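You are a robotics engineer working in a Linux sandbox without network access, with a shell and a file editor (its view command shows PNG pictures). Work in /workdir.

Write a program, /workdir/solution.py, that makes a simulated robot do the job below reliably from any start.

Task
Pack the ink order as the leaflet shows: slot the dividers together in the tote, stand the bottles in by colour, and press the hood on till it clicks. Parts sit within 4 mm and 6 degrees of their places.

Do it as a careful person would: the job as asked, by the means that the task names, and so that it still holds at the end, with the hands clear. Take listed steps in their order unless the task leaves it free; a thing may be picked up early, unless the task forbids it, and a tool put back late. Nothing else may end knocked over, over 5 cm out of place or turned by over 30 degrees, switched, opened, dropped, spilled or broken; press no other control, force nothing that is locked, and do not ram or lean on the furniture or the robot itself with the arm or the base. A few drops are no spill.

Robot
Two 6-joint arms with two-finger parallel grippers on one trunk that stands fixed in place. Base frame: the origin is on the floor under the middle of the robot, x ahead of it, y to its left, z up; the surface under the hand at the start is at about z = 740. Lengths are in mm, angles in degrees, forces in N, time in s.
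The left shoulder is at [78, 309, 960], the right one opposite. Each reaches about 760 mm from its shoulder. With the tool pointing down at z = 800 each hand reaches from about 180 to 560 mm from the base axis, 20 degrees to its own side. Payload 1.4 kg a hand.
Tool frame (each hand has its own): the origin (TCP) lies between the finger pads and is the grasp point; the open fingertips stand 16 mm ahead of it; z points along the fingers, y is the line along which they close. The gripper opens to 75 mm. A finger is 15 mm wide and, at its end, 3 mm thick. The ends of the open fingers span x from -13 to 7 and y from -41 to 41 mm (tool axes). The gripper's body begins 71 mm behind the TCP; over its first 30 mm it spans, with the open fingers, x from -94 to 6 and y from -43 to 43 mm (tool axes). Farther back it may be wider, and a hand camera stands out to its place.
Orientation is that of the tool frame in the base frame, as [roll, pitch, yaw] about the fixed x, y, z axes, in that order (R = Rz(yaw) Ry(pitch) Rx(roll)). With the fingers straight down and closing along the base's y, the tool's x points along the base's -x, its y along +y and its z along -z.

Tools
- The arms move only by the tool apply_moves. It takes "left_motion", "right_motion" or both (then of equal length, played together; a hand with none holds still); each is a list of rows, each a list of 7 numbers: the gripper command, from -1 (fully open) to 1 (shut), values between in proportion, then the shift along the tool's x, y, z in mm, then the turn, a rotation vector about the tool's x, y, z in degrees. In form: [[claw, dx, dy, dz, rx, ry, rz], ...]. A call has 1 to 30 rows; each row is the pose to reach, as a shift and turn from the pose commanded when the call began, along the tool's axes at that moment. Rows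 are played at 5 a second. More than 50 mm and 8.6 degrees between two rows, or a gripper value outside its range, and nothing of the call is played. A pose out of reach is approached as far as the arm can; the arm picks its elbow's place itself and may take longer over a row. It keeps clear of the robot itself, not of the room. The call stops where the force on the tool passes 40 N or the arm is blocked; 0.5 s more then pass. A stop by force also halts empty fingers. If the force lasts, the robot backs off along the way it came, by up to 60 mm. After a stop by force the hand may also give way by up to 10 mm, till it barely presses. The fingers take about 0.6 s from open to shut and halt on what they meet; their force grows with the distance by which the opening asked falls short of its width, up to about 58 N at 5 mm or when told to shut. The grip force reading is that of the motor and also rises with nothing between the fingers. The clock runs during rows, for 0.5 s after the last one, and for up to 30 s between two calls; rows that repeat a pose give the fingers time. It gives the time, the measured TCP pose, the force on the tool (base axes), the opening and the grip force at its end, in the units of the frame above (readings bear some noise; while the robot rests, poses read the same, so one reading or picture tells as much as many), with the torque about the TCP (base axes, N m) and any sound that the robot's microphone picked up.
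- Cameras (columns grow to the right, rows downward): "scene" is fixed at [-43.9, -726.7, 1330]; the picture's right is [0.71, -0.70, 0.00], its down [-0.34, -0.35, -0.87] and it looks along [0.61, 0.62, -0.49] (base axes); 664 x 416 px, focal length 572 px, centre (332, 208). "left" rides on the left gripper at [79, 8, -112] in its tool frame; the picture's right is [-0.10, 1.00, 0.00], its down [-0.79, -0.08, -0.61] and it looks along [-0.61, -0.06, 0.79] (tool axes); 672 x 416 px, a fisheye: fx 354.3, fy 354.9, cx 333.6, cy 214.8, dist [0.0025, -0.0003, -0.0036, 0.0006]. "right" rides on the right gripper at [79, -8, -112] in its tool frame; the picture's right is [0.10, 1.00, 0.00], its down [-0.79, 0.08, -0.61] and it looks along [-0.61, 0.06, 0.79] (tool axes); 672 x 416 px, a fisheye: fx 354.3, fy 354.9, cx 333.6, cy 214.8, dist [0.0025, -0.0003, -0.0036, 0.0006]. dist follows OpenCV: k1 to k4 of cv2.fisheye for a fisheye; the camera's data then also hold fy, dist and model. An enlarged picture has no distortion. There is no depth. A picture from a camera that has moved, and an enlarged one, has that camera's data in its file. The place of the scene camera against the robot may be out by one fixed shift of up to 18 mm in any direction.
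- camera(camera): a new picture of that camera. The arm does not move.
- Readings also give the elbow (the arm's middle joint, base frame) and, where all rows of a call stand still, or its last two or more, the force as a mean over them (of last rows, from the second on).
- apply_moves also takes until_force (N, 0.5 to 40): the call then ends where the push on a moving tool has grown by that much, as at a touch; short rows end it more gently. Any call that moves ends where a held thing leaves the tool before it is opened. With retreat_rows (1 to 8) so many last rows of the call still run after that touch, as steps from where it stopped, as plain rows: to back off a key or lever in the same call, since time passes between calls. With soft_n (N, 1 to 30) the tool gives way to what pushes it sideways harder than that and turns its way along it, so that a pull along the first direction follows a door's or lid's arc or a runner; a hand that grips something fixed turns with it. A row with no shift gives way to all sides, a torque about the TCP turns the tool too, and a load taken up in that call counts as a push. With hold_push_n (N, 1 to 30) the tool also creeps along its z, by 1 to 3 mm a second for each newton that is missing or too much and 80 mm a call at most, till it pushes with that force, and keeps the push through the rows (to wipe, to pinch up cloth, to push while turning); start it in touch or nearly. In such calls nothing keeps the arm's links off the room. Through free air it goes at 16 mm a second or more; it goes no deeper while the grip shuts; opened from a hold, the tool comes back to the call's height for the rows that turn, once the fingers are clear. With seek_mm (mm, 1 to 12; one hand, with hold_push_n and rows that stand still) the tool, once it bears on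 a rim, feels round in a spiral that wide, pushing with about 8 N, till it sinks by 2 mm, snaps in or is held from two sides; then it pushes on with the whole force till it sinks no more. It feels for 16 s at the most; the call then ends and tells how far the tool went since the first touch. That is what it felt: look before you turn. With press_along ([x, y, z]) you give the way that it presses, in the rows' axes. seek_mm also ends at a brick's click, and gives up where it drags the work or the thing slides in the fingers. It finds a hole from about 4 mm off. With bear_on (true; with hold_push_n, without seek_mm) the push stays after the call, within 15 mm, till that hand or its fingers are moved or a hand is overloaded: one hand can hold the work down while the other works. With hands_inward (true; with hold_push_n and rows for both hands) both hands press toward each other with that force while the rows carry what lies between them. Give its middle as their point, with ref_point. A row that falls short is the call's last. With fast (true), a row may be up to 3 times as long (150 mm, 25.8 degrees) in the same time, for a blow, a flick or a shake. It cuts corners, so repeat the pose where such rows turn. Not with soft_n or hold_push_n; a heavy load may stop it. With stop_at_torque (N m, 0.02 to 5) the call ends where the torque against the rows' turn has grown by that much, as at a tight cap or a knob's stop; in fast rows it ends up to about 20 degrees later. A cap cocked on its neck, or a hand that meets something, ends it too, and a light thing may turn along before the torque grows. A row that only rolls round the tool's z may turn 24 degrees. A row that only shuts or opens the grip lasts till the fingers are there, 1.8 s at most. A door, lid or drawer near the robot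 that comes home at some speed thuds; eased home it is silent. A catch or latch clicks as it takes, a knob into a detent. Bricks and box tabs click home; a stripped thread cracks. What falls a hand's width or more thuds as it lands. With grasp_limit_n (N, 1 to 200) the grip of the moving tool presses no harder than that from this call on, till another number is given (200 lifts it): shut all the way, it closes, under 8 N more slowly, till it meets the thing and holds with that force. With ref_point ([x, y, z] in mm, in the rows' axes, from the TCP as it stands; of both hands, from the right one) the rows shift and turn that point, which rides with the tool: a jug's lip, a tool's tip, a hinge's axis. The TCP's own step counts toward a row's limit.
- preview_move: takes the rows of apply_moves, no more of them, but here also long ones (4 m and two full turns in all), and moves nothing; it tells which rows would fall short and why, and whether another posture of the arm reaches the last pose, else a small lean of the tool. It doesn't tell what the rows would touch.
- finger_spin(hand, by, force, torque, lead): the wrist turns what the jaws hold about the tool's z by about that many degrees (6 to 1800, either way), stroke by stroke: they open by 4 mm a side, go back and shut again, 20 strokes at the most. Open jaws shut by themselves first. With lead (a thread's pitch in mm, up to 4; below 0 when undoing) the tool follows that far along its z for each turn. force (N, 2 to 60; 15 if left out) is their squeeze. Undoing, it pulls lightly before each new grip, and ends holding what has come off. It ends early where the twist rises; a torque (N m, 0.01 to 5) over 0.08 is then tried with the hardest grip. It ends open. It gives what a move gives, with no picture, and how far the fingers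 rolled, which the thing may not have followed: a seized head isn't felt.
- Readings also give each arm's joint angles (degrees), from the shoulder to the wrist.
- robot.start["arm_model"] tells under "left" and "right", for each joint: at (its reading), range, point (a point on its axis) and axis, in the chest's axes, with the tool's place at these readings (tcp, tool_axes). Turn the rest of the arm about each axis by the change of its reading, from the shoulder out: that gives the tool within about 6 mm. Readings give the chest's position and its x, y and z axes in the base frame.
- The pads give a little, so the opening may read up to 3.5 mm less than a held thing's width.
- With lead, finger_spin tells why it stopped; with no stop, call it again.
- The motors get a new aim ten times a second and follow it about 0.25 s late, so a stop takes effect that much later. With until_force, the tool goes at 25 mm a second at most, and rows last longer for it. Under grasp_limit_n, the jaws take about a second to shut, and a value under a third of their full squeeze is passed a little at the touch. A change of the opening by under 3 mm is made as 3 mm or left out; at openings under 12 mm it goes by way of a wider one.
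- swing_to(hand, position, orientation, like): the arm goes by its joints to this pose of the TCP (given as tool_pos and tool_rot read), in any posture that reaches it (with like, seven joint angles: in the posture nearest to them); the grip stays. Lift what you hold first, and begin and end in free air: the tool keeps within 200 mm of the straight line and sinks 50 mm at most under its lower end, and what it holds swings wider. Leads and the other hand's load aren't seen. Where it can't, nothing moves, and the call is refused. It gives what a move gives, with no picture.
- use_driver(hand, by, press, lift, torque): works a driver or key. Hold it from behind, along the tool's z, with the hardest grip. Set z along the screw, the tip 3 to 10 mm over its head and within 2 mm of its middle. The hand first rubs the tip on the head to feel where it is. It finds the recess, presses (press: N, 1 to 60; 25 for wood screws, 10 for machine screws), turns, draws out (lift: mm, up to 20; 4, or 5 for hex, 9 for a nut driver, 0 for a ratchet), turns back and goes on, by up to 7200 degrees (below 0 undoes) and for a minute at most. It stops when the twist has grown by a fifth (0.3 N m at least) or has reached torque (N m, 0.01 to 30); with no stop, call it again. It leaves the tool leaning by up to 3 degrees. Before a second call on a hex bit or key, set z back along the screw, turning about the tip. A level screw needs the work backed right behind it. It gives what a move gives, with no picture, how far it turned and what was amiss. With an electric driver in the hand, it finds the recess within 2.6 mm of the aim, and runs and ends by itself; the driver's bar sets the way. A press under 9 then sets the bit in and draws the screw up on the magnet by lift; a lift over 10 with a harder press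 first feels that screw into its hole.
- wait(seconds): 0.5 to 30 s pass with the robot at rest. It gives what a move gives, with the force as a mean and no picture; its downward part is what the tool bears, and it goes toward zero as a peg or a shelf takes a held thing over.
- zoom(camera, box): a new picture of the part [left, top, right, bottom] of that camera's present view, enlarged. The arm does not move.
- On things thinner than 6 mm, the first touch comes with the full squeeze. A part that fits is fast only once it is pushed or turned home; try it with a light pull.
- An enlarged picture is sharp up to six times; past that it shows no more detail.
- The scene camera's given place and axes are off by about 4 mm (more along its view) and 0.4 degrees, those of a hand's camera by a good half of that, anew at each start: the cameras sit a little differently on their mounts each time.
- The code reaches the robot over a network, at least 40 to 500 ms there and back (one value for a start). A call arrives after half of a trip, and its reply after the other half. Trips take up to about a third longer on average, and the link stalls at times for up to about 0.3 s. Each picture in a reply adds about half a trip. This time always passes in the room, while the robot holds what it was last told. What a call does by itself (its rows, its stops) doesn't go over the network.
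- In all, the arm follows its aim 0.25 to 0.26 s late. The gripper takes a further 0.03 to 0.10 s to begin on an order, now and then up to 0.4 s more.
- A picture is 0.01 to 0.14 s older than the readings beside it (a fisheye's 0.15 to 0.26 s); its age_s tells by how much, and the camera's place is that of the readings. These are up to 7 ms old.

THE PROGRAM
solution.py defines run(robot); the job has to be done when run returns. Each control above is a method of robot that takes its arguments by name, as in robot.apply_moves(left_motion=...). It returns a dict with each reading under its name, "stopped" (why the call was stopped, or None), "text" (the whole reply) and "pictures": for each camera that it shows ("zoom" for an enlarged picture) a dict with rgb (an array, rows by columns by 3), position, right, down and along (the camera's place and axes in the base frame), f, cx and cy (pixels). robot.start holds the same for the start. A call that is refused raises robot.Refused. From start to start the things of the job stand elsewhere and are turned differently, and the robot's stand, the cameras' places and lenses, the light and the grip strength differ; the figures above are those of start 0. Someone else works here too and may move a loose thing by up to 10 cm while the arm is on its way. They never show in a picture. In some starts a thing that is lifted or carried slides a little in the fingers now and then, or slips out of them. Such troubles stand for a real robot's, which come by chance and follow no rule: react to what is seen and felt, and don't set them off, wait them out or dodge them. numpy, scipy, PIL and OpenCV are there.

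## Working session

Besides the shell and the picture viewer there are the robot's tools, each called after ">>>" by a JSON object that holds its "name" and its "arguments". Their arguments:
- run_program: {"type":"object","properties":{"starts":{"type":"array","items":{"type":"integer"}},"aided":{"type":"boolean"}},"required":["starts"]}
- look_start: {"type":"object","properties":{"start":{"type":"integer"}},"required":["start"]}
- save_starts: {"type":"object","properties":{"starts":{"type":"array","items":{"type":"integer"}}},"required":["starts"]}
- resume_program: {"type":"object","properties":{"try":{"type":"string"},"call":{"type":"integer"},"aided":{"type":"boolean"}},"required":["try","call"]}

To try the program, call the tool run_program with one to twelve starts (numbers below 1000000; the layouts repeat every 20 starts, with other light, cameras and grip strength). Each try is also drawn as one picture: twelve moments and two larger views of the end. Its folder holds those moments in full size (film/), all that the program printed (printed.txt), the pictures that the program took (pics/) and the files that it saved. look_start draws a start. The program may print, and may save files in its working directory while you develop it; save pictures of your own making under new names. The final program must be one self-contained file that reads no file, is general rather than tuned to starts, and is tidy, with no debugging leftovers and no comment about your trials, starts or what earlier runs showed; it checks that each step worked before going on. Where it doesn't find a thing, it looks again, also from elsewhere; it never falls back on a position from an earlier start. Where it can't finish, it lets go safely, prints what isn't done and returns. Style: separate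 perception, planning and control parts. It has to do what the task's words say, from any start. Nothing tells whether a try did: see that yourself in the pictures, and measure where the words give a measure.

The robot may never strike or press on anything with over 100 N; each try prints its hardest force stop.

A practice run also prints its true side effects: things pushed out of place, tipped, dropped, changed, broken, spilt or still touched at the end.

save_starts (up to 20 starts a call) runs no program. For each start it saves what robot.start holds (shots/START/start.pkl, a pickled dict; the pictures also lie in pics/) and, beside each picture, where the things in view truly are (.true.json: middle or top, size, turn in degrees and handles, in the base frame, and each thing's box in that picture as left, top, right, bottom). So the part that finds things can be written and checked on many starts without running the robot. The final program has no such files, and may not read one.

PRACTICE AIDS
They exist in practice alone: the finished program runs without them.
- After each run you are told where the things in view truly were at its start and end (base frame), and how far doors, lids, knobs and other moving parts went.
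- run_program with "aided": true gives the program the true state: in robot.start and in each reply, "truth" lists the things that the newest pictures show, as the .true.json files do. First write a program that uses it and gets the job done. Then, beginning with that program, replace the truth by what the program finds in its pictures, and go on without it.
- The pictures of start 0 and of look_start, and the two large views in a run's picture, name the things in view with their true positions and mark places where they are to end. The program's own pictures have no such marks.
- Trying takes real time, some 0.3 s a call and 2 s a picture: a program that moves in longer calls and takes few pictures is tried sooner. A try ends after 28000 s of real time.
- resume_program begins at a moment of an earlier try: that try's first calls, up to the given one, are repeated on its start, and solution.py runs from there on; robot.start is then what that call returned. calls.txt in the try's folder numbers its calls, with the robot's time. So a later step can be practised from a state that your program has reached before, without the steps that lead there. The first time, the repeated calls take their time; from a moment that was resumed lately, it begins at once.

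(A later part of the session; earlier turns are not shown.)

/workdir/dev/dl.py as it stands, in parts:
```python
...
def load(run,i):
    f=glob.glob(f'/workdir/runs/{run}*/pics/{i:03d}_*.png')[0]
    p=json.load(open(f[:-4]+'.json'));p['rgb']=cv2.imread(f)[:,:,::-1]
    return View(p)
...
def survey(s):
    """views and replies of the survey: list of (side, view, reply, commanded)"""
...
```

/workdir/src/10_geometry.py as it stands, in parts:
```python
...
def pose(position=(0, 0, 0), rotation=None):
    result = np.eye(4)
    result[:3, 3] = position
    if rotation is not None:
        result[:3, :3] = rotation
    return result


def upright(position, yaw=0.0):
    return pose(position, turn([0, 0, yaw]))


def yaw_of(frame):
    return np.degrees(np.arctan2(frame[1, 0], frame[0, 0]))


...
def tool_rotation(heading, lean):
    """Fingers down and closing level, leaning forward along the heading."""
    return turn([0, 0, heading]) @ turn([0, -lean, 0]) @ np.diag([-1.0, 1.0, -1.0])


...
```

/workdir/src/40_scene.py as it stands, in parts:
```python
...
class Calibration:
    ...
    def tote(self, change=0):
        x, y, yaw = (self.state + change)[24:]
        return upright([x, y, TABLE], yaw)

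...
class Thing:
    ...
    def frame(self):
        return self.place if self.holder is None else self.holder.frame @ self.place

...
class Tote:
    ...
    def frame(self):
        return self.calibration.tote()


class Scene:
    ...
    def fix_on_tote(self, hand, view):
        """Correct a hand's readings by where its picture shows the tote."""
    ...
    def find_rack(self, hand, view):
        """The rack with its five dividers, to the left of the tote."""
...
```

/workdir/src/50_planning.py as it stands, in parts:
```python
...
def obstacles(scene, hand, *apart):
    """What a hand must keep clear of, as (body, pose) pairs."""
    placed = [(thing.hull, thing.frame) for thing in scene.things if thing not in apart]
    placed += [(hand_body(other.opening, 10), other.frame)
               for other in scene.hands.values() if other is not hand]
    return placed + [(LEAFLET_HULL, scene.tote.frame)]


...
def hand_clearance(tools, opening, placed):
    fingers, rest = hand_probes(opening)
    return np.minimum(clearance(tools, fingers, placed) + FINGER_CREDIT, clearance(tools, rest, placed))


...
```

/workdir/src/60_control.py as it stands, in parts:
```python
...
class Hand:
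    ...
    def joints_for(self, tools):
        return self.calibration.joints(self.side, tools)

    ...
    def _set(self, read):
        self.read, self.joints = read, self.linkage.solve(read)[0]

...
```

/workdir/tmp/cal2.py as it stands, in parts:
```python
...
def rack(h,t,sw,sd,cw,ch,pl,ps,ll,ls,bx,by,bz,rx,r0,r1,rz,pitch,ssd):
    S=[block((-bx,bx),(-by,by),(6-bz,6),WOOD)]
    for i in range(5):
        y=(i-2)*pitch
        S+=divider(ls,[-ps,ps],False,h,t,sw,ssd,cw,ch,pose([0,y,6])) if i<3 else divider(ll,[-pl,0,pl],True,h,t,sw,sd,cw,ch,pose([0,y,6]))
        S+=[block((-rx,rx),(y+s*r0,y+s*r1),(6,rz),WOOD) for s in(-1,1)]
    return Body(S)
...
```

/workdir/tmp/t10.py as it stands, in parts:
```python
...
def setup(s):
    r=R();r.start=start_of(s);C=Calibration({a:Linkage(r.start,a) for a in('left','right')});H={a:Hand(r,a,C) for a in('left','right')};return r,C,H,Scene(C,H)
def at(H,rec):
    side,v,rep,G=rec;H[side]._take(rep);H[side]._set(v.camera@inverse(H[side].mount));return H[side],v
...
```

```bash
cd /workdir && cat src/40_scene.py src/50_planning.py src/60_control.py
```

```text
# =============================================================================
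# Perception, part 2: where the hands and the things truly are.
# =============================================================================

class Failure(Exception):
    """A step that could not be done."""


class Calibration:
    """A Kalman filter over the errors of both arms' readings, with the tote as its landmark.

    An arm has an offset in each joint and one of the tool; the tote has x, y and yaw.
    """

    def __init__(self, linkages):
        self.linkages = linkages
        self.slices = {"left": slice(0, 12), "right": slice(12, 24)}
        self.state = np.r_[np.zeros(24), 540.0, -30.0, 0.0]
        self.doubt = np.diag(np.r_[np.tile([1, 3, 4, 4, 2, 3.5, 3, 3, 3, 0.5, 0.5, 0.5], 2), 45, 60, 6] ** 2)
        self.last = {side: linkage.at for side, linkage in linkages.items()}
        for side, y in (("left", 150), ("right", -150)):
            joints = linkages[side].solve(pose([480, y, 850], tool_rotation(0, 20)))[0]
            slopes = slopes_of(lambda change: self.tool(side, joints, change)[:3, 3], 27)
            self._update(slopes, np.zeros(3), np.eye(3) * 6.0 ** 2)

    def tool(self, side, joints, change=0):
        errors = (self.state + change)[self.slices[side]]
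        return nudge(self.linkages[side].forward(joints + errors[:6])[0], errors[6:])

    def tote(self, change=0):
        x, y, yaw = (self.state + change)[24:]
        return upright([x, y, TABLE], yaw)

    def joints(self, side, tools):
        """The readings at which the tool truly has these poses, and the room left to the limits."""
        linkage, errors = self.linkages[side], self.state[self.slices[side]]
        joints, slack = linkage.solve(np.asarray(tools) @ inverse(nudge(np.eye(4), errors[6:])))
        return joints - errors[:6], np.minimum(slack, linkage.room(joints - errors[:6]))

    def drift(self, side, joints):
        """The errors change a little with the posture, and the joints have some play."""
        moved = np.abs(joints - self.last[side])
        play = np.minimum(moved, [0.2, 0.1, 0.1, 0.1, 0.1, 0.1]) + 0.012 * moved + 0.02
        shift = 0.3 + 0.02 * np.linalg.norm(moved)
        index = np.arange(27)[self.slices[side]]
        self.doubt[index, index] += np.r_[play, [shift] * 3, [shift / 6] * 3] ** 2
        self.last[side] = joints

    def expect(self, side, joints, mount, frame=None):
        """A thing's pose in the camera's frame, and its slopes by the state; the tote by default."""
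        def seen(change=0):
            where = self.tote(change) if frame is None else frame
            return inverse(self.tool(side, joints, change) @ mount) @ where

        self.drift(side, joints)
        expected = seen()
        return expected, slopes_of(lambda change: offset(expected, seen(change)), 27)

    def learn(self, side, joints, mount, fit):
        """Take in a fit of the tote."""
        noise = fit.doubt + np.diag([0.15, 0.15, 0.15, 0.05, 0.05, 0.05]) ** 2
        before, doubt = self.state.copy(), self.doubt.copy()
        for _ in range(3):
            self.doubt = doubt.copy()
            expected, slopes = self.expect(side, joints, mount)
            surprise = offset(expected, fit.frame) + slopes @ (self.state - before)
            self.state = before.copy()
            self._update(slopes, surprise, noise)

    def _update(self, slopes, surprise, noise):
        gain = self.doubt @ slopes.T @ np.linalg.inv(slopes @ self.doubt @ slopes.T + noise)
        self.state = self.state + gain @ surprise
        self.doubt = self.doubt - gain @ slopes @ self.doubt
        self.doubt = (self.doubt + self.doubt.T) / 2


@dataclass(eq=False)
class Thing:
    name: str
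    body: Body                  # its shape in pictures
    hull: Body                  # its shape as an obstacle
    place: np.ndarray           # its pose in its holder's frame
    holder: object = None       # a hand, the tote, or None for the table
    colour: int = OTHER

    @property
    def frame(self):
        return self.place if self.holder is None else self.holder.frame @ self.place

    def move_to(self, frame, holder=None):
        self.holder = holder
        self.place = frame if holder is None else inverse(holder.frame) @ frame


class Tote:
    name, body, hull, holder = "tote", TOTE, TOTE_HULL, None

    def __init__(self, calibration):
        self.calibration = calibration

    @property
    def frame(self):
        return self.calibration.tote()


class Scene:
    """What is known of the things, and how pictures bring it up to date."""

    def __init__(self, calibration, hands):
        self.calibration, self.hands = calibration, hands
        self.tote = Tote(calibration)
        self.things = [self.tote]
        self.rack = self.hood = None
        self.dividers = []

    def add(self, thing):
        self.things.append(thing)
        return thing

    def bottles(self):
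        return [thing for thing in self.things if thing.hull is BOTTLE_HULL]

    def hiding(self, hand, *apart):
        """The bodies that may hide something from a hand's camera, in the camera's frame."""
        to_camera = inverse(hand.camera)
        placed = [(hand_body(other.opening, 3 if other is hand else 4), to_camera @ other.frame)
                  for other in self.hands.values()]
        return placed + [(HANDLE if thing is self.hood else thing.body, to_camera @ thing.frame)
                         for thing in self.things if thing not in apart]

    def spread(self, hand, frame, own):
        """The doubt about a thing's pose in a hand's picture: its own, and that about the hand."""
        slopes = self.calibration.expect(hand.side, hand.joints, hand.mount, frame)[1]
        return np.diag(np.square(own)) + slopes @ self.calibration.doubt @ slopes.T

    def fix_on_tote(self, hand, view):
        """Correct a hand's readings by where its picture shows the tote."""
        state = (hand.side, hand.joints, hand.mount)
        expected, slopes = self.calibration.expect(*state)
        spread = slopes @ self.calibration.doubt @ slopes.T + np.diag([2, 2, 2, 0.6, 0.6, 0.6]) ** 2
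        fit = find_body(view, TOTE, expected, spread, self.hiding(hand, self.tote))
        if fit.support < 0.42 or fit.points < 50:
            return False
        self.calibration.learn(*state, fit)
        return True

    def measure(self, hand, view, thing, own, least=0.4, frame=None):
        """Update a thing's pose from a hand's picture; own is the doubt about it."""
        frame = thing.frame if frame is None else frame
        fit = find_body(view, thing.body, inverse(hand.camera) @ frame, self.spread(hand, frame, own),
                        self.hiding(hand, thing), marker=HANDLE if thing is self.hood else None)
        if fit.support < least or fit.points < 20:
            return False
        thing.move_to(hand.camera @ fit.frame, thing.holder)
        return True

    def find_rack(self, hand, view):
        """The rack with its five dividers, to the left of the tote."""
        rack = Thing("rack", FULL_RACK, RACK_HULL, self.tote.frame @ pose([-10, 250, 0]))
        if not self.measure(hand, view, rack, [35, 20, 1, 0.3, 0.3, 7], 0.48):
            return False
        self.rack = self.add(Thing("rack", RACK, RACK_HULL, rack.frame))
        for length, place in zip(RACK_LENGTHS, RACK_PLACES):
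            name = "long divider" if length == LONG else "short divider"
            self.dividers.append(self.add(Thing(name, DIVIDERS[length], DIVIDERS[length], place, self.rack)))
        return True

    def find_hood(self, hand, view):
        """The hood on the table, by its yellow handle."""
        count, _, stats, middles = cv2.connectedComponentsWithStats(
            (likeness(view.rgb, YELLOW) > 0.5).astype(np.uint8))
        if self.hood is None:
            self.hood = self.add(Thing("hood", HOOD, HOOD_HULL, pose([0, 2000, TABLE])))
        for blob in sorted(range(1, count), key=lambda index: -stats[index, cv2.CC_STAT_AREA])[:3]:
            spot = on_level(hand.camera, view.rays(middles[blob]), TABLE + HOOD_SIZE[2] + HANDLE_SIZE[2] / 2)
            if stats[blob, cv2.CC_STAT_AREA] < 150 or not 200 < spot[0] < 850:
                continue
            for yaw in (yaw_of(self.hood.frame), -35, 35):
                if self.measure(hand, view, self.hood, [6, 6, 1, 0.3, 0.3, 15], 0.42,
                                upright([*spot[:2], TABLE], yaw)):
                    return True
        return False


def on_level(camera, rays, height):
    """Where rays from a camera meet a level plane."""
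    rays = rays @ camera[:3, :3].T
    return camera[:3, 3] + rays * (height - camera[2, 3]) / np.minimum(rays[..., 2:], -1e-3)


# =============================================================================
# Planning: grasps, clearances and paths.
# =============================================================================

AMPLE = 30.0            # a clearance beyond which more makes no difference
FINGER_CREDIT = 9.0     # the fingers may come this much closer to things than the rest of the hand


def obstacles(scene, hand, *apart):
    """What a hand must keep clear of, as (body, pose) pairs."""
    placed = [(thing.hull, thing.frame) for thing in scene.things if thing not in apart]
    placed += [(hand_body(other.opening, 10), other.frame)
               for other in scene.hands.values() if other is not hand]
    return placed + [(LEAFLET_HULL, scene.tote.frame)]


def clearance(frames, points, placed):
    """For each pose, the least distance of the points that ride on it from the table and the bodies."""
    frames = np.asarray(frames)
    cloud = (points @ frames[:, :3, :3].transpose(0, 2, 1) + frames[:, None, :3, 3]).reshape(-1, 3)
    least = np.minimum(cloud[:, 2] - TABLE, AMPLE)
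    for body, frame in placed:
        local = apply(inverse(frame), cloud)
        near = np.all((local > body.corners.min(0) - AMPLE) & (local < body.corners.max(0) + AMPLE), 1)
        if near.any():
            least[near] = np.minimum(least[near], body.clearance(local[near]))
    return least.reshape(len(frames), -1).min(1)


def hand_clearance(tools, opening, placed):
    fingers, rest = hand_probes(opening)
    return np.minimum(clearance(tools, fingers, placed) + FINGER_CREDIT, clearance(tools, rest, placed))


def within_reach(hand, tool, pivot, most=40):
    """The joints for a pose, tipped toward the robot about a pivot if it is out of reach, and that tip."""
    outward = unit((tool[:3, 3] - hand.linkage.points[0]) * [1, 1, 0])
    tips = np.arange(0, most + 0.1, 0.5)
    joints, room = hand.joints_for([turned_about(tool, pivot, tip * np.cross(outward, UP)) for tip in tips])
    first = np.flatnonzero(room >= 1)
    return (joints[first[0]], tips[first[0]]) if len(first) else (None, np.inf)


def straight_path(hand, goal, pivot=(0, 0, 0), step=10.0):
    """Joints along a straight line of the tool; pivot is in the tool frame."""
    start = hand.frame
    change = offset(start, goal)
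    count = int(max(np.linalg.norm(change[:3]) / step, np.linalg.norm(change[3:]) / 4)) + 1
    tools = [nudge(start, change * share) for share in np.arange(1, count + 1) / count]
    path = [within_reach(hand, tool, apply(tool, pivot))[0] for tool in tools]
    if any(joints is None for joints in path):
        raise Failure(f"the {hand.side} hand cannot reach there")


def free_path(scene, hand, goal_joints):
    """Joints from here to the goal, over an arch as high as it takes to clear the things."""
    start, load = hand.joints, hand.load
    placed = obstacles(scene, hand, load)
    change = offset(hand.frame, hand.tool_at(goal_joints))
    count = int(max(np.linalg.norm(change[:3]) / 18, np.linalg.norm(change[3:]) / 3.5,
                    np.abs(goal_joints - start).max() / 4)) + 3
    share = np.linspace(0, 1, count + 1)
    progress = (1 - np.cos(np.pi * share)) / 2
    best = (-np.inf, None)
    for arch in (0, 2, 4, 7, 10, 14):
        path = start + np.outer(progress, goal_joints - start)
        path[:, 1] -= arch * np.minimum(1, 1.3 * np.sin(np.pi * share))
        tools = np.array([hand.tool_at(joints) for joints in path])
        gaps = hand_clearance(tools, hand.opening, placed)
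        if load is not None:
            gaps = np.minimum(gaps, clearance(tools @ load.place, surface_points(load.hull), placed))
        wanted = np.minimum(22, np.minimum(gaps[0] - 2 + 90 * progress, gaps[-1] - 2 + 90 * (1 - progress)))
        shortfall = np.min(gaps - wanted)
        if shortfall >= 0:
            return path[1:]
        if shortfall > best[0]:
            best = (shortfall, path[1:])
    if best[0] < -16:
        raise Failure(f"the {hand.side} hand has no free way")
    return best[1]


def surface_points(body):
    return np.vstack([body.corners, Body.outline(body, None, 15.0)[0]])


@dataclass
class Transfer:
    """One hand's way of taking a thing from where it is to a goal."""
    hand: object
    source: np.ndarray      # the thing's pose, among those that look the same
    grip: np.ndarray        # the tool's pose in the thing's frame
    goal: np.ndarray
    cost: float


def end_costs(hand, frames, grip, opening, rise, placed):
    """What it costs to hold a thing at each of its poses, and to rise from there."""
    tools = np.asarray(frames) @ grip
    joints, room = hand.joints_for(tools)
    room = np.minimum(room, hand.joints_for(pose([0, 0, rise]) @ tools)[1] + 6)
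    costs = np.full(len(tools), np.inf)
    able = room >= 1
    if able.any():
        gaps = hand_clearance(tools[able], opening, placed)
        costs[able] = (np.where(gaps < 5, np.inf, 0.35 * np.maximum(24 - gaps, 0) ** 2)
                       + 0.3 * np.maximum(11 - room[able], 0) ** 2 + 0.04 * np.abs(joints[able, 5]))
    return costs


def plan_transfer(scene, hand, thing, sources, goals, grips, opening, rises):
    """The cheapest transfer among (grip, cost) pairs, or None."""
    placed = obstacles(scene, hand, thing)
    best = None
    for grip, cost in sorted(grips, key=lambda pair: pair[1]):
        if best is not None and cost >= best.cost:
            break
        ends = []
        for frames, rise in zip((sources, goals), rises):
            costs = end_costs(hand, frames, grip, opening, rise, placed + [(thing.hull, frames[0])] * 0)
            ends.append(frames[costs.argmin()])
            cost += costs.min()
            if cost == np.inf:
                break
        if cost < (np.inf if best is None else best.cost):
            best = Transfer(hand, ends[0], grip, ends[1], cost)
    return best


def divider_grips(length):
    """Grips on the top edge, between the slots, by leaning along the divider."""
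    spots = {LONG: ((-25, 0), (25, 0), (-72, 9)), SHORT: ((-3, 0), (-50, 9))}[length]
    return [(pose([x, 0, DIVIDER_HEIGHT - 10], tool_rotation(0, lean)), cost + 0.5 * abs(lean - 20))
            for x, cost in spots for lean in np.arange(5, 76, 2.5)]


def bottle_grips():
    return [(pose([0, 0, BOTTLE_HEIGHT - 9], tool_rotation(0, lean)), 0.5 * abs(lean - 20))
            for lean in range(10, 66, 5)]


def hood_grips():
    return [(pose([x, 0, HOOD_SIZE[2] + 17], tool_rotation(0, lean)), 0.4 * abs(x) + 0.5 * lean)
            for x in (0, -18) for lean in np.arange(15, 76, 2.5)]


def alike(frame, yaws):
    return np.array([nudge(frame, [0, 0, 0, 0, 0, yaw]) for yaw in yaws])


# =============================================================================
# Control: one hand, on joints that are soft, stick and have play.
# =============================================================================

DEAD_BAND = np.array([0.25, 0.85, 0.55, 0.5, 0.4, 0.45])    # by how much a moving joint trails its aim
SWIVEL_PLAY = np.array([0.3, 0, 0, 0, 0, 0])
WIDE_VIEW = [70, 0, 600, 60]


class Hand:
    def __init__(self, robot, side, calibration):
        self.robot, self.side, self.calibration = robot, side, calibration
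        self.linkage = calibration.linkages[side]
        self._take(robot.start)
        self.aim, self.aim_known = self.read, True
        self.mount = inverse(self.read) @ View(robot.start["pictures"][side]).camera
        self.pressure = np.zeros(6)     # where each joint stands in its dead band, from -1 to 1
        self.claw, self.load = -1.0, None

    @property
    def frame(self):
        return self.tool_at(self.joints)

    @property
    def camera(self):
        return self.frame @ self.mount

    def tool_at(self, joints):
        return self.calibration.tool(self.side, joints)

    def joints_for(self, tools):
        return self.calibration.joints(self.side, tools)

    def _take(self, reply):
        angles = Rotation.from_euler("xyz", reply[f"{self.side}_tool_rot"], degrees=True)
        self._set(pose(reply[f"{self.side}_tool_pos"], angles.as_matrix()))
        self.opening = float(reply[f"{self.side}_grip_width"])
        self.force = np.array(reply[f"{self.side}_wrist_force"], float)
        self.reply = reply

    def _set(self, read):
        self.read, self.joints = read, self.linkage.solve(read)[0]

    def look(self, points=None):
        """A picture of the whole view below the fingers, or an enlarged one of some points."""
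        box = WIDE_VIEW if points is None else self._box(points)
        view = View(self.robot.zoom(camera=self.side, box=box)["pictures"]["zoom"])
        self._set(view.camera @ inverse(self.mount))
        return view

    def _box(self, points):
        lens = View(self.robot.start["pictures"][self.side])
        seen = apply(inverse(self.camera), points)
        flat = seen[:, :2] / np.maximum(seen[:, 2:], 1)
        middle, half = (flat.min(0) + flat.max(0)) / 2, np.ptp(flat, axis=0).max() / 2 + 0.03
        left, right = lens.project([[middle[0] + s * half, middle[1], 1] for s in (-1, 1)])
        row = (left[1] + right[1]) / 2
        if half > 0.9 or row < 10 or left[0] < 0 or right[0] > lens.size[0]:
            return WIDE_VIEW
        return [int(left[0]), int(row) - 10, int(right[0]), int(row) + 10]

    def _play(self, aims, **options):
        """Send the joints' aims, a row each.  Tells why the call stopped, if it did."""
        poses = [self.linkage.forward(aim)[0] for aim in aims]
        before, lead = self.joints, self.linkage.solve(self.aim)[0] - self.joints
        rows = []
        for target in poses:
            start = rows[-1] if rows else self.aim
            change = offset(start, target)
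            count = int(max(np.linalg.norm(change[:3]) / 45, np.linalg.norm(change[3:]) / 8)) + 1
            rows += [nudge(start, change * (k + 1) / count) for k in range(count)]
        stopped = None
        while rows and not stopped:
            batch, rows = rows[:30], rows[30:]
            motion = [[self.claw, *map(float, offset(self.aim, row))] for row in batch]
            self._take(self.robot.apply_moves(**{f"{self.side}_motion": motion}, **options))
            stopped = self.reply["stopped"]
            if stopped or "out of reach" in self.reply["text"]:
                self.aim, self.aim_known = self.read, False
            else:
                self.aim = batch[-1]
        moved = self.joints - before
        change = self.linkage.solve(self.aim)[0] - self.joints - lead
        self.pressure = np.clip(self.pressure + change / DEAD_BAND + 4 * moved * (np.abs(moved) > 0.15), -1, 1)
        return stopped

    def follow(self, path, **options):
        """Go through these joint angles, with each aim led by the joint's dead band."""
        aims, last, pressure = [], self.joints, self.pressure
        for joints in path:
            pressure = np.clip(pressure + (joints - last) / 0.06, -1, 1)
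            aims.append(joints + pressure * DEAD_BAND)
            last = joints
        stopped = self._play(aims + aims[-1:], **options)
        if not stopped:
            self.pressure = pressure
        return stopped

    def creep(self, point, wish, tolerances):
        """A small shift and turn, along the axes of point (a pose that rides with the tool).

        Every joint that moves adds some error, most of all one that turns back, so only
        those move that bring the point closest to the wish, measured in tolerances.
        """
        rider = inverse(self.frame) @ point
        slopes = slopes_of(lambda change: offset(point, self.tool_at(self.joints + change) @ rider), 6)
        slopes, wish = slopes / np.c_[tolerances], np.asarray(wish) / tolerances
        effect = np.sum(slopes ** 2, 0)
        best = (np.inf, None)
        for chosen in itertools.product((0, 1), repeat=6):
            used = slopes * chosen
            change = np.linalg.solve(used.T @ used + 0.02 * np.eye(6), used.T @ wish)
            error = (0.07 + 0.1 * np.abs(np.sign(change) - self.pressure) * (DEAD_BAND + SWIVEL_PLAY)) * chosen
            cost = np.sum((used @ change - wish) ** 2) + effect @ error ** 2 + 0.02 * change @ change
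            if cost < best[0] and self.linkage.room(self.joints + change) > -1:
                best = (cost, change)
        if best[1] is None or not best[1].any():
            return False
        change = best[1]
        pressure = np.where(change == 0, 0.5 * self.pressure, np.sign(change))
        backlash = SWIVEL_PLAY * np.sign(change) * (change * self.pressure < 0)
        aim = self.linkage.solve(self.aim)[0] + (pressure - self.pressure) * DEAD_BAND + backlash
        count = int(np.abs(change).max() / 1.0) + 1
        self._play([aim + change * min(k, count) / count for k in range(1, count + 2)])
        return True

    def set_opening(self, opening):
        self.claw = 1 - 2 * opening / FULL_OPENING
        self._play([self.linkage.solve(self.aim)[0]] * 2)

    def reset_aim(self):
        """After a stop the commanded pose is not known; in free air, command one outright."""
        if not self.aim_known:
            self.aim, self.aim_known = self.read, True
            angles = Rotation.from_matrix(self.read[:3, :3]).as_euler("xyz", degrees=True)
            try:
                self._take(self.robot.swing_to(
                    hand=self.side, position=self.read[:3, 3].tolist(), orientation=angles.tolist(),
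                    like=list(map(float, self.reply[f"{self.side}_joint angles"]))))
            except self.robot.Refused:
                self.aim_known = False
```

```bash
cd /workdir && cat dev/dl.py tmp/t10.py dev/show.py dev/crop.py
```

```text
import glob,json,pickle,sys,time
for _f in sorted(glob.glob('/workdir/src/[0-9]*.py')):
    exec(compile(open(_f).read(),_f,'exec'),globals())
np.set_printoptions(precision=2,suppress=True,linewidth=170)
def load(run,i):
    f=glob.glob(f'/workdir/runs/{run}*/pics/{i:03d}_*.png')[0]
    p=json.load(open(f[:-4]+'.json'));p['rgb']=cv2.imread(f)[:,:,::-1]
    return View(p)
def draw(view,placed,idx=(0,),s=1,gain=None):
    im=view.rgb[:,:,::-1]
    im=np.clip(255*(im/np.percentile(im,98))**0.8,0,255).astype(np.uint8)
    im=cv2.resize(im,None,fx=s,fy=s,interpolation=cv2.INTER_CUBIC)
    for i in idx:
        e=EdgeSet(view,placed,i,1.5,3.0); sup=e.support(placed[i][1])
        for p,q in zip(e.pixels,sup):
            cv2.circle(im,tuple(int(round(x)) for x in ((p+.5)*s-.5)*8),int(8*(1 if s==1 else 1.3)),(0,255,0) if q>.25 else (0,0,255),-1,cv2.LINE_AA,3)
    return im
def tile(ims,cols,out='/workdir/tmp/a.png',scale=1):
    H=max(i.shape[0] for i in ims);W=max(i.shape[1] for i in ims)
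    ims=[np.pad(i,((0,H-i.shape[0]),(0,W-i.shape[1]),(0,0))) for i in ims]
    while len(ims)%cols: ims.append(ims[0]*0)
    im=np.vstack([np.hstack(ims[i:i+cols]) for i in range(0,len(ims),cols)])
    if scale!=1: im=cv2.resize(im,None,fx=scale,fy=scale,interpolation=cv2.INTER_AREA)
    cv2.imwrite(out,im)
def mount(side):
    s=1 if side=='left' else -1
    return pose([79,8*s,-112],nearest_rotation([[-.1*s,1,0],[-.79,-.08*s,-.61],[-.61,-.06*s,.79]]))
def label(im,t):
    cv2.putText(im,t,(3,18),0,.55,(0,255,255),1,cv2.LINE_AA);return im
def calibrate(make,P,fixed,groups,iters=6,verbose=True):
    """groups: list of [views, frame, others]; refines P and frames"""
    keys=[k for k in P if k not in fixed]
    for it in range(iters):
        B=make(**P);Bs=[make(**{**P,k:P[k]+.001}) for k in keys]
        n=len(keys)+6*len(groups);H=np.eye(n)*1e-2;g=np.zeros(n)
        for gi,(vs,T,oth) in enumerate(groups):
            eye=inverse(T)[:3,3];O=B.outline(eye,2.0001)[0]
            if isinstance(B,RoundBody):
                from scipy.spatial import cKDTree
                dO=[]
                for b in Bs:
                    o=b.outline(eye,2.0001)[0];d=o[cKDTree(o).query(O)[1]]-O;d[np.linalg.norm(d,axis=1)>.01]=0;dO.append(d*1000)
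            else:
                corners=lambda b:np.vstack([s.corners for s in b.solids]);C=corners(B);E=[];o=0
                for s in B.solids:
                    for e in s.edges: E.append([o+np.argmin(np.abs(s.corners-p).sum(1)) for p in e])
                    o+=len(s.corners)
                E=np.array(E);A=C[E[:,0]];D=C[E[:,1]]-A;dC=[(corners(b)-C)*1000 for b in Bs]
            for v in vs:
                e=EdgeSet(v,[(B,T),*oth],0,3.5 if it<iters/2 else 1.2,2.0001)
                if len(e.points)<10: continue
                gaps,w=e.pull(T,1.5 if it<iters/3 else .6 if it<iters*2/3 else .25);now=e.moved(T);p0=e.points.copy()
                if isinstance(B,RoundBody):
                    j=cKDTree(O).query(p0)[1];dP=[d[j] for d in dO]
                else:
                    lam=np.clip(((p0[:,None]-A)*D).sum(2)/(D*D).sum(1),0,1);d=np.linalg.norm(A+lam[...,None]*D-p0[:,None],axis=2);j=d.argmin(1);l=lam[np.arange(len(j)),j][:,None]
                    dP=[(1-l)*d[E[j,0]]+l*d[E[j,1]] for d in dC]
                J=np.zeros((n,len(gaps)))
                for ki in range(len(keys)):
                    e.points=p0+.01*dP[ki];J[ki]=(e.moved(T)-now)/.01
                e.points=p0
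                J[len(keys)+6*gi:len(keys)+6*gi+6]=np.array([e.moved(nudge(T,.01*x))-now for x in np.eye(6)])/.01
                H+=(J*w)@J.T;g+=J@(w*gaps)
        x=np.linalg.solve(H+np.diag([.5]*len(keys)+[0]*6*len(groups)),g)
        for k,d in zip(keys,x): P[k]+=d
        for i,G in enumerate(groups): G[1]=nudge(G[1],x[len(keys)+6*i:len(keys)+6*i+6])
        if verbose and it>=iters-2: print({k:round(float(v),2) for k,v in P.items()})
    return P
def multi(view,body,T,spread,oth=(),n=12,reach=10,seed=0):
    rng=np.random.default_rng(seed)
    fs=[fit_body(view,body,T,spread,oth,reach,start=nudge(T,rng.normal(size=6)*np.array(spread)*(.7 if i else 0))) for i in range(n)]
    return max(fs,key=lambda f:f.support*min(1,f.points/max(g.points for g in fs)*1.3))
def survey(s):
    """views and replies of the survey: list of (side, view, reply, commanded)"""
    d=glob.glob(f'/workdir/runs/00[78]_start{s}')[0]
    fs=sorted(glob.glob(d+'/pics/*_zoom.png'));log=pickle.load(open(d+'/log.pkl','rb'));out=[];last={}
    for side,G,r in log:
        if side+'_tool_pos' in r: last[side]=r
        else:
            f=fs.pop(0);p=json.load(open(f[:-4]+'.json'));p['rgb']=cv2.imread(f)[:,:,::-1]
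            out.append((side,View(p),last[side],G))
    return out
def start_of(s): return pickle.load(open(f'/workdir/shots/{s}/start.pkl','rb'))
def bgr(v): return np.ascontiguousarray(v.rgb[:,:,::-1]).astype(np.uint8)
def rp(r,side): return pose(r[side+'_tool_pos'],Rotation.from_euler('xyz',r[side+'_tool_rot'],degrees=True).as_matrix())
def plot(series,w=900,h=170,marks=True):
    """series: list of panels; a panel is (title,[(x,y),...])"""
    ims=[];cols=[(0,0,220),(0,150,0),(220,0,0),(0,150,200),(180,0,180),(90,90,90)]
    for title,cs in series:
        im=np.full((h,w,3),255,np.uint8);X=np.concatenate([np.asarray(c[0],float) for c in cs]);Y=np.concatenate([np.asarray(c[1],float) for c in cs])
        f=lambda x,y:np.c_[45+(np.asarray(x)-X.min())/(np.ptp(X)+1e-9)*(w-55),h-14-(np.asarray(y)-Y.min())/(np.ptp(Y)+1e-9)*(h-28)].astype(np.int32)
        for y in np.linspace(Y.min(),Y.max(),5):
            p=f([X.min(),X.max()],[y,y]);cv2.line(im,tuple(p[0]),tuple(p[1]),(225,225,225));cv2.putText(im,'%.2f'%y,(0,p[0,1]+4),0,.38,(0,0,0))
        for c,col in zip(cs,cols*9):
            p=f(*c[:2])
            if len(c)<3: cv2.polylines(im,[p],False,col,1,cv2.LINE_AA)
            if marks:
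                for q in p: cv2.circle(im,tuple(q),2,col,-1)
        cv2.putText(im,f'{title}  x {X.min():.1f}..{X.max():.1f}',(50,11),0,.42,(0,0,0));ims.append(im)
    return np.vstack(ims)
import sys;sys.path.insert(0,'dev');sys.path.insert(0,'tmp')
from dl import *
class R: pass
def setup(s):
    r=R();r.start=start_of(s);C=Calibration({a:Linkage(r.start,a) for a in('left','right')});H={a:Hand(r,a,C) for a in('left','right')};return r,C,H,Scene(C,H)
def at(H,rec):
    side,v,rep,G=rec;H[side]._take(rep);H[side]._set(v.camera@inverse(H[side].mount));return H[side],v
def desc(t): return None if t is None else f'g{t.grip[0,3]:.0f} l{angle_between(t.grip[:3,2],-UP):.0f} c{t.cost:.0f}'
if __name__=='__main__':
  for s in range(int(sys.argv[1]),20,2):
    r,C,H,sc=setup(s);S=survey(s);t=time.time();home=H['right'].read
    ok=[sc.fix_on_tote(*at(H,S[2])),sc.fix_on_tote(*at(H,S[7]))];H['right']._set(home)
    ok+=[sc.fix_on_tote(*at(H,S[5])),sc.fix_on_tote(*at(H,S[2])),sc.find_rack(*at(H,S[1])),sc.find_hood(*at(H,S[0]))]
    out=[]
    for i,goal in ((3,upright([25,0,7.6],-90)),(4,upright([-25,0,7.6],-90)),(0,upright([0,-50,7.6])),(1,upright([0,0,7.6])),(2,upright([0,50,7.6]))):
        d=sc.dividers[i];G=sc.tote.frame@goal
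        out.append(desc(plan_transfer(sc,H['left'],d,alike(d.frame,(0,180)),alike(G,(0,180)),divider_grips(RACK_LENGTHS[i]),16,(30,65 if i>2 else 82))));d.move_to(G,sc.tote)
    out.append(desc(plan_transfer(sc,H['left'],sc.hood,alike(sc.hood.frame,(0,180)),alike(sc.tote.frame@upright([0,0,49],-90),(0,180)),hood_grips(),30,(30,68))))
    print(s,np.array(ok,int),C.state[24:].round(),sc.rack.frame[:3,3].round(),sc.hood.frame[:3,3].round(),'|',*out,'%.1fs'%(time.time()-t),sep=' ',flush=True)
import sys,cv2,glob,numpy as np
# usage: show.py rundir cols idx...
d=sys.argv[1];cols=int(sys.argv[2])
fs=sorted(glob.glob(d+'/pics/*.png'))
if len(sys.argv)>3: fs=[f for i in sys.argv[3:] for f in fs if int(f.split('/')[-1].split('_')[0])==int(i)]
A=[cv2.imread(f) for f in fs];H=max(a.shape[0] for a in A)
ims=[]
for f,a in zip(fs,A):
    im=np.zeros((H,672,3),np.uint8);im[:a.shape[0],:a.shape[1]]=a;cv2.putText(im,f.split('/')[-1][:-4],(3,18),0,.6,(0,255,255),1);ims.append(im)
while len(ims)%cols: ims.append(ims[0]*0)
cv2.imwrite('tmp/a.png',np.vstack([np.hstack(ims[i:i+cols]) for i in range(0,len(ims),cols)]))
import sys,cv2,glob,numpy as np
# crop.py out run idx x0 y0 w h scale [idx x0 y0 w h scale ...]  -> tiles with grid ticks
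run=sys.argv[1];a=list(map(float,sys.argv[2:]));tiles=[]
for i in range(0,len(a),6):
    idx,x0,y0,w,h,s=[int(v) for v in a[i:i+6]]
    im=cv2.imread(glob.glob(f'{run}/pics/{idx:03d}_*.png')[0])[y0:y0+h,x0:x0+w].astype(np.float32)
    im=np.clip(255*(im/np.percentile(im,99.5))**0.8,0,255).astype(np.uint8)
    im=cv2.resize(im,None,fx=s,fy=s,interpolation=cv2.INTER_CUBIC)
    st=20 if s<5 else 10
    for x in range((x0//st+1)*st,x0+w,st):
        u=int((x-x0+.5)*s);cv2.line(im,(u,0),(u,8),(0,255,255));cv2.putText(im,str(x),(u-10,20),0,.35,(0,255,255))
    for y in range((y0//st+1)*st,y0+h,st):
        v=int((y-y0+.5)*s);cv2.line(im,(0,v),(8,v),(0,255,255));cv2.putText(im,str(y),(10,v+3),0,.35,(0,255,255))
    tiles.append(im)
H=max(t.shape[0] for t in tiles)
cv2.imwrite('tmp/a.png',np.hstack([np.pad(t,((0,H-t.shape[0]),(0,4),(0,0))) for t in tiles]))
```

View /workdir/start0/pics/000_scene.png

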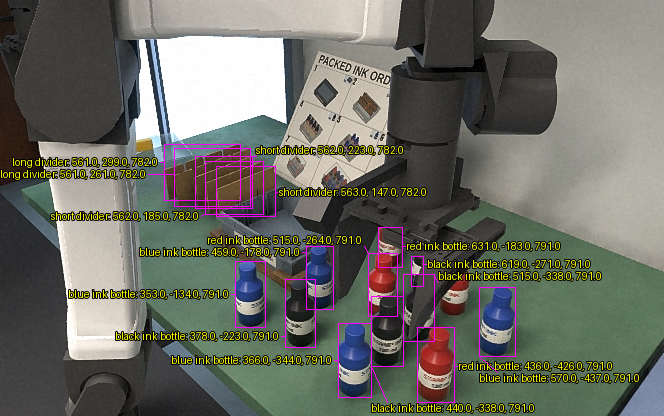

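```bash
cd /workdir && export OMP_NUM_THREADS=1 && sed -i 's/ placed + \[(thing.hull, frames\[0\])\] \* 0)/ placed)/' src/50_planning.py && cat > tmp/t11.py <<'E'
import sys;sys.path.insert(0,'tmp')
from t10 import *
import os
for s in (3,13,19,0):
    r,C,H,sc=setup(s);S=survey(s);home=H['right'].read
    ok=[sc.fix_on_tote(*at(H,S[2])),sc.fix_on_tote(*at(H,S[7]))];H['right']._set(home)
    ok+=[sc.fix_on_tote(*at(H,S[5])),sc.fix_on_tote(*at(H,S[2])),sc.find_rack(*at(H,S[1]))]
    L=H['left'];
    if s==3: print(L.linkage.limits,L.linkage.lengths,L.linkage.wrist,L.linkage.points[:2])
    print('start',s,C.state[24:],sc.rack.frame[:3,3],yaw_of(sc.rack.frame),C.state[:12])
    d=sc.dividers[3];G=sc.tote.frame@upright([25,0,7.6],-90);placed=obstacles(sc,L,d)
    for x in (-80,-65,-35,-25,-12,12,25):
        row=[]
        for lean in range(20,76,5):
            g=pose([x,0,64],tool_rotation(0,lean));T=(G@g)[None]
            r0=L.joints_for(T)[1][0];r1=L.joints_for(pose([0,0,58])@T)[1][0];c=hand_clearance(T,14,placed)[0]
            row.append(f'{lean}:{r0:4.0f}{r1:4.0f}{c:4.0f}|')
        print(f'{x:4d}',*row)
E
python tmp/t11.py
```

```text
[[-148.  173.]
 [ -88.  118.]
 [   2.  175.]
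 [ -88.   88.]
 [   2.  178.]
 [-118.  118.]] [264.   252.23  73.98] [ -43.99    0.08 -166.28] [[ 59.8 300.1 918.9]
 [ 78.  308.5 959.8]]
start 3 [531.92 -57.58  -0.07] [515.16 200.88 739.67] 2.9803297942844873 [-0.37  0.38 -0.19  1.19  0.59 -0.27 -1.   -0.36  0.47 -0.06  0.04  0.02]
 -80 20: -22 -36  18| 25: -13 -26  18| 30:  -8 -16  18| 35:   6  -8  18| 40:  15   2  12| 45:  23  12   4| 50:  31  21  -0| 55:  34  30   0| 60:  30  30  -1| 65:  25  25  -1| 70:  20  20 -11| 75:  16  16  -9|
 -65 20: -29 -42  30| 25: -19 -32  29| 30:  -9 -22  29| 35:  -1 -12  25| 40:  10  -8  12| 45:  19   8   6| 50:  28  17  -0| 55:  35  27  -1| 60:  30  30  -1| 65:  26  26  -0| 70:  21  21 -11| 75:  17  17  -9|
 -35 20: -43 -55  30| 25: -31 -44  30| 30: -21 -33  30| 35: -10 -22  25| 40:  -6 -12  12| 45:  10  -8  -1| 50:  20  10  -1| 55:  29  20  -1| 60:  32  31  -1| 65:  27  27  -1| 70:  23  23  -8| 75:  19  19  -9|
 -25 20: -47 -60  30| 25: -36 -49  30| 30: -25 -38  30| 35: -14 -26  25| 40:  -8 -15  12| 45:   7  -8   8| 50:  17   7  -1| 55:  26  17  -1| 60:  32  28  -1| 65:  28  28  -1| 70:  24  24  -6| 75:  20  20  -9|
 -12 20: -54 -67  30| 25: -42 -55  30| 30: -31 -43  30| 35: -20 -32  25| 40:  -9 -20  21| 45:   2  -9  11| 50:  12   2   4| 55:  22  14  -1| 60:  32  25   0| 65:  29  29   3| 70:  25  25  -1| 75:  21  21  -6|
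  12 20: -67 -79  30| 25: -54 -67  30| 30: -42 -54  30| 35: -30 -42  30| 40: -19 -30  28| 45:  -8 -18  25| 50:   3  -8  20| 55:  14   6  12| 60:  25  18  10| 65:  30  29   9| 70:  27  27   5| 75:  23  23  -3|
  25 20: -74 -86  30| 25: -61 -73  30| 30: -49 -61  30| 35: -37 -48  30| 40: -25 -36  28| 45: -13 -23  16| 50:  -8 -11  12| 55:   9  -0   6| 60:  20  13   1| 65:  30  25  -4| 70:  28  28  -6| 75:  24  24  -6|
start 13 [ 535.58 -111.76    0.14] [549.2  146.78 738.62] -1.4503808643858487 [-1.07  0.54 -0.89  1.83 -1.7  -1.95 -1.22 -0.89  2.96 -0.17  0.33  0.07]
 -80 20: -50 -63  18| 25: -38 -51  18| 30: -27 -40  18| 35: -16 -29  18| 40:  -7 -18  13| 45:   4  -7   7| 50:  14   4  -1| 55:  24  15  -1| 60:  34  26  -0| 65:  30  30  -0| 70:  26  26 -10| 75:  22  22 -10|
 -65 20: -57 -70  30| 25: -46 -58  29| 30: -34 -46  29| 35: -23 -35  26| 40: -12 -23  13| 45:  -7 -12   4| 50:   9  -7   3| 55:  20  11   2| 60:  30  22   0| 65:  31  31  -1| 70:  27  27  -9| 75:  23  23 -10|
 -35 20: -73 -85  30| 25: -61 -73  30| 30: -48 -60  30| 35: -36 -48  26| 40: -24 -36  13| 45: -13 -23   0| 50:  -7 -11   0| 55:   9  -0  -1| 60:  20  13  -0| 65:  30  25  -0| 70:  29  29  -9| 75:  26  26 -10|
 -25 20: -79 -91  30| 25: -66 -78  30| 30: -53 -65  30| 35: -41 -53  26| 40: -29 -40  13| 45: -17 -27   6| 50:  -7 -15   1| 55:   5  -7   0| 60:  16   9  -1| 65:  27  22  -0| 70:  30  30  -5| 75:  26  26 -10|
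 -12 20: -86 -98  30| 25: -73 -85  30| 30: -60 -72  30| 35: -47 -59  26| 40: -35 -46  20| 45: -23 -33  10| 50: -11 -20   5| 55:  -4  -8  -1| 60:  11   5  -1| 65:  22  17   1| 70:  31  29   0| 75:  27  27  -8|
  12 20:-100-112  30| 25: -86 -98  30| 30: -73 -85  30| 35: -60 -71  30| 40: -47 -58  28| 45: -34 -44  23| 50: -22 -31  20| 55: -10 -18  12| 60:   1  -7  10| 65:  12   7   9| 70:  22  19   5| 75:  29  29  -3|
  25 20:-108-120  30| 25: -94-106  30| 30: -80 -92  30| 35: -67 -78  30| 40: -54 -64  28| 45: -41 -51  16| 50: -28 -37  12| 55: -16 -24   6| 60:  -7 -11   1| 65:   6   2  -4| 70:  16  13  -6| 75:  24  24  -6|
start 19 [587.47 -61.51  -0.79] [525.12 186.91 739.32] 4.8621015752969985 [-0.73 -0.49  0.61 -1.61  0.2   4.57  0.43  0.16 -0.04 -0.13 -0.   -0.13]
 -80 20: -75 -87  18| 25: -67 -79  18| 30: -58 -70  18| 35: -50 -61  18| 40: -42 -53  12| 45: -34 -45   9| 50: -27 -37   3| 55: -20 -29   2| 60: -13 -20   1| 65:  -9 -12  -1| 70:   2  -9  -0| 75:  11   9  -0|
 -65 20: -81 -93  30| 25: -72 -84  29| 30: -63 -75  29| 35: -54 -66  25| 40: -46 -57  12| 45: -38 -48   0| 50: -30 -39   1| 55: -22 -31  -1| 60: -15 -22  -1| 65:  -9 -13   1| 70:   1  -9  -1| 75:  11   8  -1|
 -35 20: -94-106  30| 25: -84 -95  30| 30: -74 -85  30| 35: -64 -75  25| 40: -55 -66  12| 45: -46 -56   5| 50: -37 -46   1| 55: -28 -37   2| 60: -20 -27  -1| 65: -11 -17  -1| 70:  -9  -9   1| 75:   8   6  -0|
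 -25 20: -98-110  30| 25: -88-100  30| 30: -78 -89  30| 35: -68 -79  25| 40: -58 -69  12| 45: -49 -59   2| 50: -40 -49   2| 55: -31 -39   0| 60: -22 -29   1| 65: -13 -18   0| 70:  -9  -9  -1| 75:   6   4   0|
 -12 20:-104-116  30| 25: -94-105  30| 30: -83 -94  30| 35: -73 -84  25| 40: -63 -73  16| 45: -53 -63   9| 50: -44 -53   4| 55: -34 -42   2| 60: -25 -32   2| 65: -16 -21  -0| 70:  -9 -10   1| 75:   3   0   1|
  12 20:-116-127  30| 25:-105-116  30| 30: -93-105  30| 35: -83 -93  30| 40: -72 -82  28| 45: -61 -71  19| 50: -51 -60  18| 55: -41 -49  12| 60: -31 -38  10| 65: -22 -27   9| 70: -12 -15   5| 75:  -9  -9  -3|
  25 20:-122-134  30| 25:-111-122  30| 30: -99-110  30| 35: -88 -99  30| 40: -77 -87  28| 45: -66 -76  16| 50: -56 -65  12| 55: -46 -53   6| 60: -35 -42   1| 65: -26 -31  -4| 70: -16 -19  -6| 75:  -9  -9  -6|
start 0 [537.21  -9.79  -0.97] [564.86 224.26 738.12] -0.2737509066051582 [-0.13 -0.25  0.65 -1.54 -0.13 -0.49  1.98  0.63 -0.44  0.08 -0.23  0.  ]
 -80 20: -10 -24  18| 25:  -9 -16  18| 30:   5  -9  18| 35:  12  -9  18| 40:  18   6  13| 45:  25  13   4| 50:  30  19   4| 55:  33  26   1| 60:  28  28   1| 65:  23  23  -1| 70:  18  18  -9| 75:  13  13 -10|
 -65 20: -16 -29  30| 25:  -9 -21  29| 30:  -3 -13  29| 35:   8  -9  26| 40:  15   3  15| 45:  22  10  10| 50:  29  18   5| 55:  34  25  -1| 60:  29  29  -1| 65:  24  24   0| 70:  19  19  -9| 75:  14  14 -10|
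 -35 20: -27 -40  30| 25: -18 -31  30| 30:  -9 -22  30| 35:  -9 -13  26| 40:   8  -9  13| 45:  16   5  10| 50:  24  13  -0| 55:  32  22   0| 60:  30  30  -1| 65:  25  25  -1| 70:  21  21  -9| 75:  16  16 -10|
 -25 20: -31 -44  30| 25: -22 -35  30| 30: -12 -25  30| 35:  -9 -16  26| 40:   5  -9  13| 45:  14   2  10| 50:  22  11   5| 55:  30  20  -1| 60:  31  29   0| 65:  26  26  -0| 70:  21  21  -9| 75:  17  17 -10|
 -12 20: -37 -50  30| 25: -27 -40  30| 30: -17 -30  30| 35:  -9 -20  26| 40:   0 -10  13| 45:  11  -9   1| 50:  19   9   1| 55:  28  18  -0| 60:  31  28  -1| 65:  27  27   0| 70:  22  22  -9| 75:  18  18 -10|
  12 20: -48 -60  30| 25: -37 -50  30| 30: -26 -39  30| 35: -16 -28  26| 40:  -9 -18  20| 45:   3  -9  10| 50:  13   3   5| 55:  22  13  -1| 60:  31  23  -1| 65:  28  28   1| 70:  24  24   1| 75:  20  20  -7|
  25 20: -54 -66  30| 25: -43 -55  30| 30: -32 -44  30| 35: -21 -33  30| 40: -11 -23  24| 45:  -9 -12  16| 50:   9  -9  11| 55:  19  10   6| 60:  28  20   1| 65:  29  29  -4| 70:  25  25  -6| 75:  21  21  -6|
```

```bash
cd /workdir && export OMP_NUM_THREADS=1 && python - <<'E'
import json
t=json.load(open('shots/19/pics/000_scene.true.json'));print(str(t)[:600])
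E
cat > tmp/t11.py <<'E'
import sys;sys.path.insert(0,'tmp')
from t10 import *
import os
for s in (3,13,19):
    r,C,H,sc=setup(s);S=survey(s);home=H['left'].read
    ok=[sc.fix_on_tote(*at(H,S[2])),sc.fix_on_tote(*at(H,S[7]))];H['left']._set(home)
    L=H['right'];
    print('start',s,C.state[24:])
    G=sc.tote.frame@upright([25,0,7.6],90);placed=obstacles(sc,L)
    for x in (-80,-65,-25,12):
        row=[]
        for lean in range(10,66,5):
            g=pose([x,0,64],tool_rotation(0,lean));T=(G@g)[None]
            r0=L.joints_for(T)[1][0];r1=L.joints_for(pose([0,0,58])@T)[1][0];c=hand_clearance(T,14,placed)[0]
            row.append(f'{lean}:{r0:4.0f}{r1:4.0f}{c:4.0f}|')
        print(f'{x:4d}',*row)
E
python tmp/t11.py
```

```text
{'time_s': 0.0, 'things': [{'name': 'short divider', 'centre': [531.0, 111.0, 782.0], 'size': [147.0, 3.0, 72.0], 'yaw': 6.0, 'tilt': 0, 'foot_top_z': [746.0, 818.0], 'box': [273, 147, 313, 195]}, {'name': 'short divider', 'centre': [527.0, 149.0, 782.0], 'size': [147.0, 3.0, 72.0], 'yaw': 6.0, 'tilt': 0, 'foot_top_z': [746.0, 818.0], 'box': [262, 138, 303, 186]}, {'name': 'short divider', 'centre': [523.0, 187.0, 782.0], 'size': [147.0, 3.0, 72.0], 'yaw': 6.0, 'tilt': 0, 'foot_top_z': [746.0, 818.0], 'box': [252, 130, 293, 178]}, {'name': 'long divider', 'centre': [519.0, 225.0, 782.0], 'size
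start 3 [532.32 -57.97   0.22]
 -80 10:   3 -11  18| 15:   9  -7  18| 20:  15  -1  18| 25:  21   6  18| 30:  26  12  18| 35:  29  16  18| 40:  31  20  19| 45:  33  22  19| 50:  35  24  19| 55:  31  26  19| 60:  25  25  18| 65:  20  20  17|
 -65 10:  -7 -16  30| 15:   5  -9  30| 20:  12  -7  30| 25:  18   4  29| 30:  23   9  29| 35:  28  15  29| 40:  32  20  28| 45:  35  24  28| 50:  36  26  26| 55:  31  29  25| 60:  26  26  23| 65:  21  21  22|
 -25 10: -16 -29  30| 15:  -8 -21  30| 20:  -4 -14  30| 25:   8  -7  30| 30:  15   1  30| 35:  22   8  30| 40:  28  15  30| 45:  34  22  30| 50:  37  28  30| 55:  32  32  30| 60:  27  27  30| 65:  22  22  25|
  12 10: -31 -45  30| 15: -22 -35  30| 20: -13 -26  30| 25:  -7 -17  30| 30:   5  -9  30| 35:  13  -7  30| 40:  21   8  28| 45:  28  16  25| 50:  35  24  20| 55:  33  32  12| 60:  28  28  10| 65:  23  23   9|
start 13 [ 537.9  -111.96    1.49]
 -80 10:  10  -7  18| 15:  14  -7  18| 20:  17   2  18| 25:  19   5  18| 30:  21   7  18| 35:  22   9  18| 40:  22  10  19| 45:  21  10  19| 50:  21   9  19| 55:  19   8  19| 60:  16   6  18| 65:  12   1  17|
 -65 10:   7  -7  30| 15:  11  -7  30| 20:  15  -1  30| 25:  18   4  29| 30:  21   7  29| 35:  23  10  29| 40:  24  11  28| 45:  24  12  28| 50:  24  12  26| 55:  23  12  25| 60:  21  11  23| 65:  18   8  22|
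 -25 10:  -7 -17  30| 15:   3 -11  30| 20:   8  -7  30| 25:  13  -7  30| 30:  18   4  30| 35:  22   8  30| 40:  25  12  30| 45:  28  16  30| 50:  30  19  30| 55:  30  21  30| 60:  25  22  30| 65:  20  20  25|
  12 10: -14 -28  30| 15:  -7 -21  30| 20:  -7 -14  30| 25:   6  -8  30| 30:  12  -7  30| 35:  17   4  30| 40:  22  10  28| 45:  27  15  25| 50:  31  20  20| 55:  31  25  12| 60:  26  26  10| 65:  20  20   9|
start 19 [587.43 -61.32  -0.8 ]
 -80 10: -47 -60  18| 15: -41 -54  18| 20: -35 -48  18| 25: -30 -43  18| 30: -25 -38  18| 35: -21 -33  18| 40: -17 -29  19| 45: -14 -25  19| 50: -11 -21  19| 55:  -9 -18  19| 60:  -9 -15  18| 65:  -9 -13  17|
 -65 10: -51 -64  30| 15: -45 -58  30| 20: -39 -52  30| 25: -33 -46  29| 30: -27 -40  29| 35: -23 -35  29| 40: -18 -30  28| 45: -14 -25  28| 50: -10 -21  26| 55:  -9 -17  25| 60:  -9 -13  23| 65:  -9 -10  22|
 -25 10: -65 -77  30| 15: -57 -70  30| 20: -50 -62  30| 25: -42 -55  30| 30: -36 -48  30| 35: -29 -41  30| 40: -23 -35  30| 45: -17 -28  30| 50: -12 -22  30| 55:  -9 -16  30| 60:  -9 -10  30| 65:   2  -9  25|
  12 10: -80 -92  30| 15: -71 -83  30| 20: -62 -75  30| 25: -54 -66  30| 30: -46 -58  30| 35: -38 -50  30| 40: -30 -42  28| 45: -23 -34  25| 50: -16 -26  20| 55: -10 -19  12| 60:  -9 -11  10| 65:   4  -9   9|
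```

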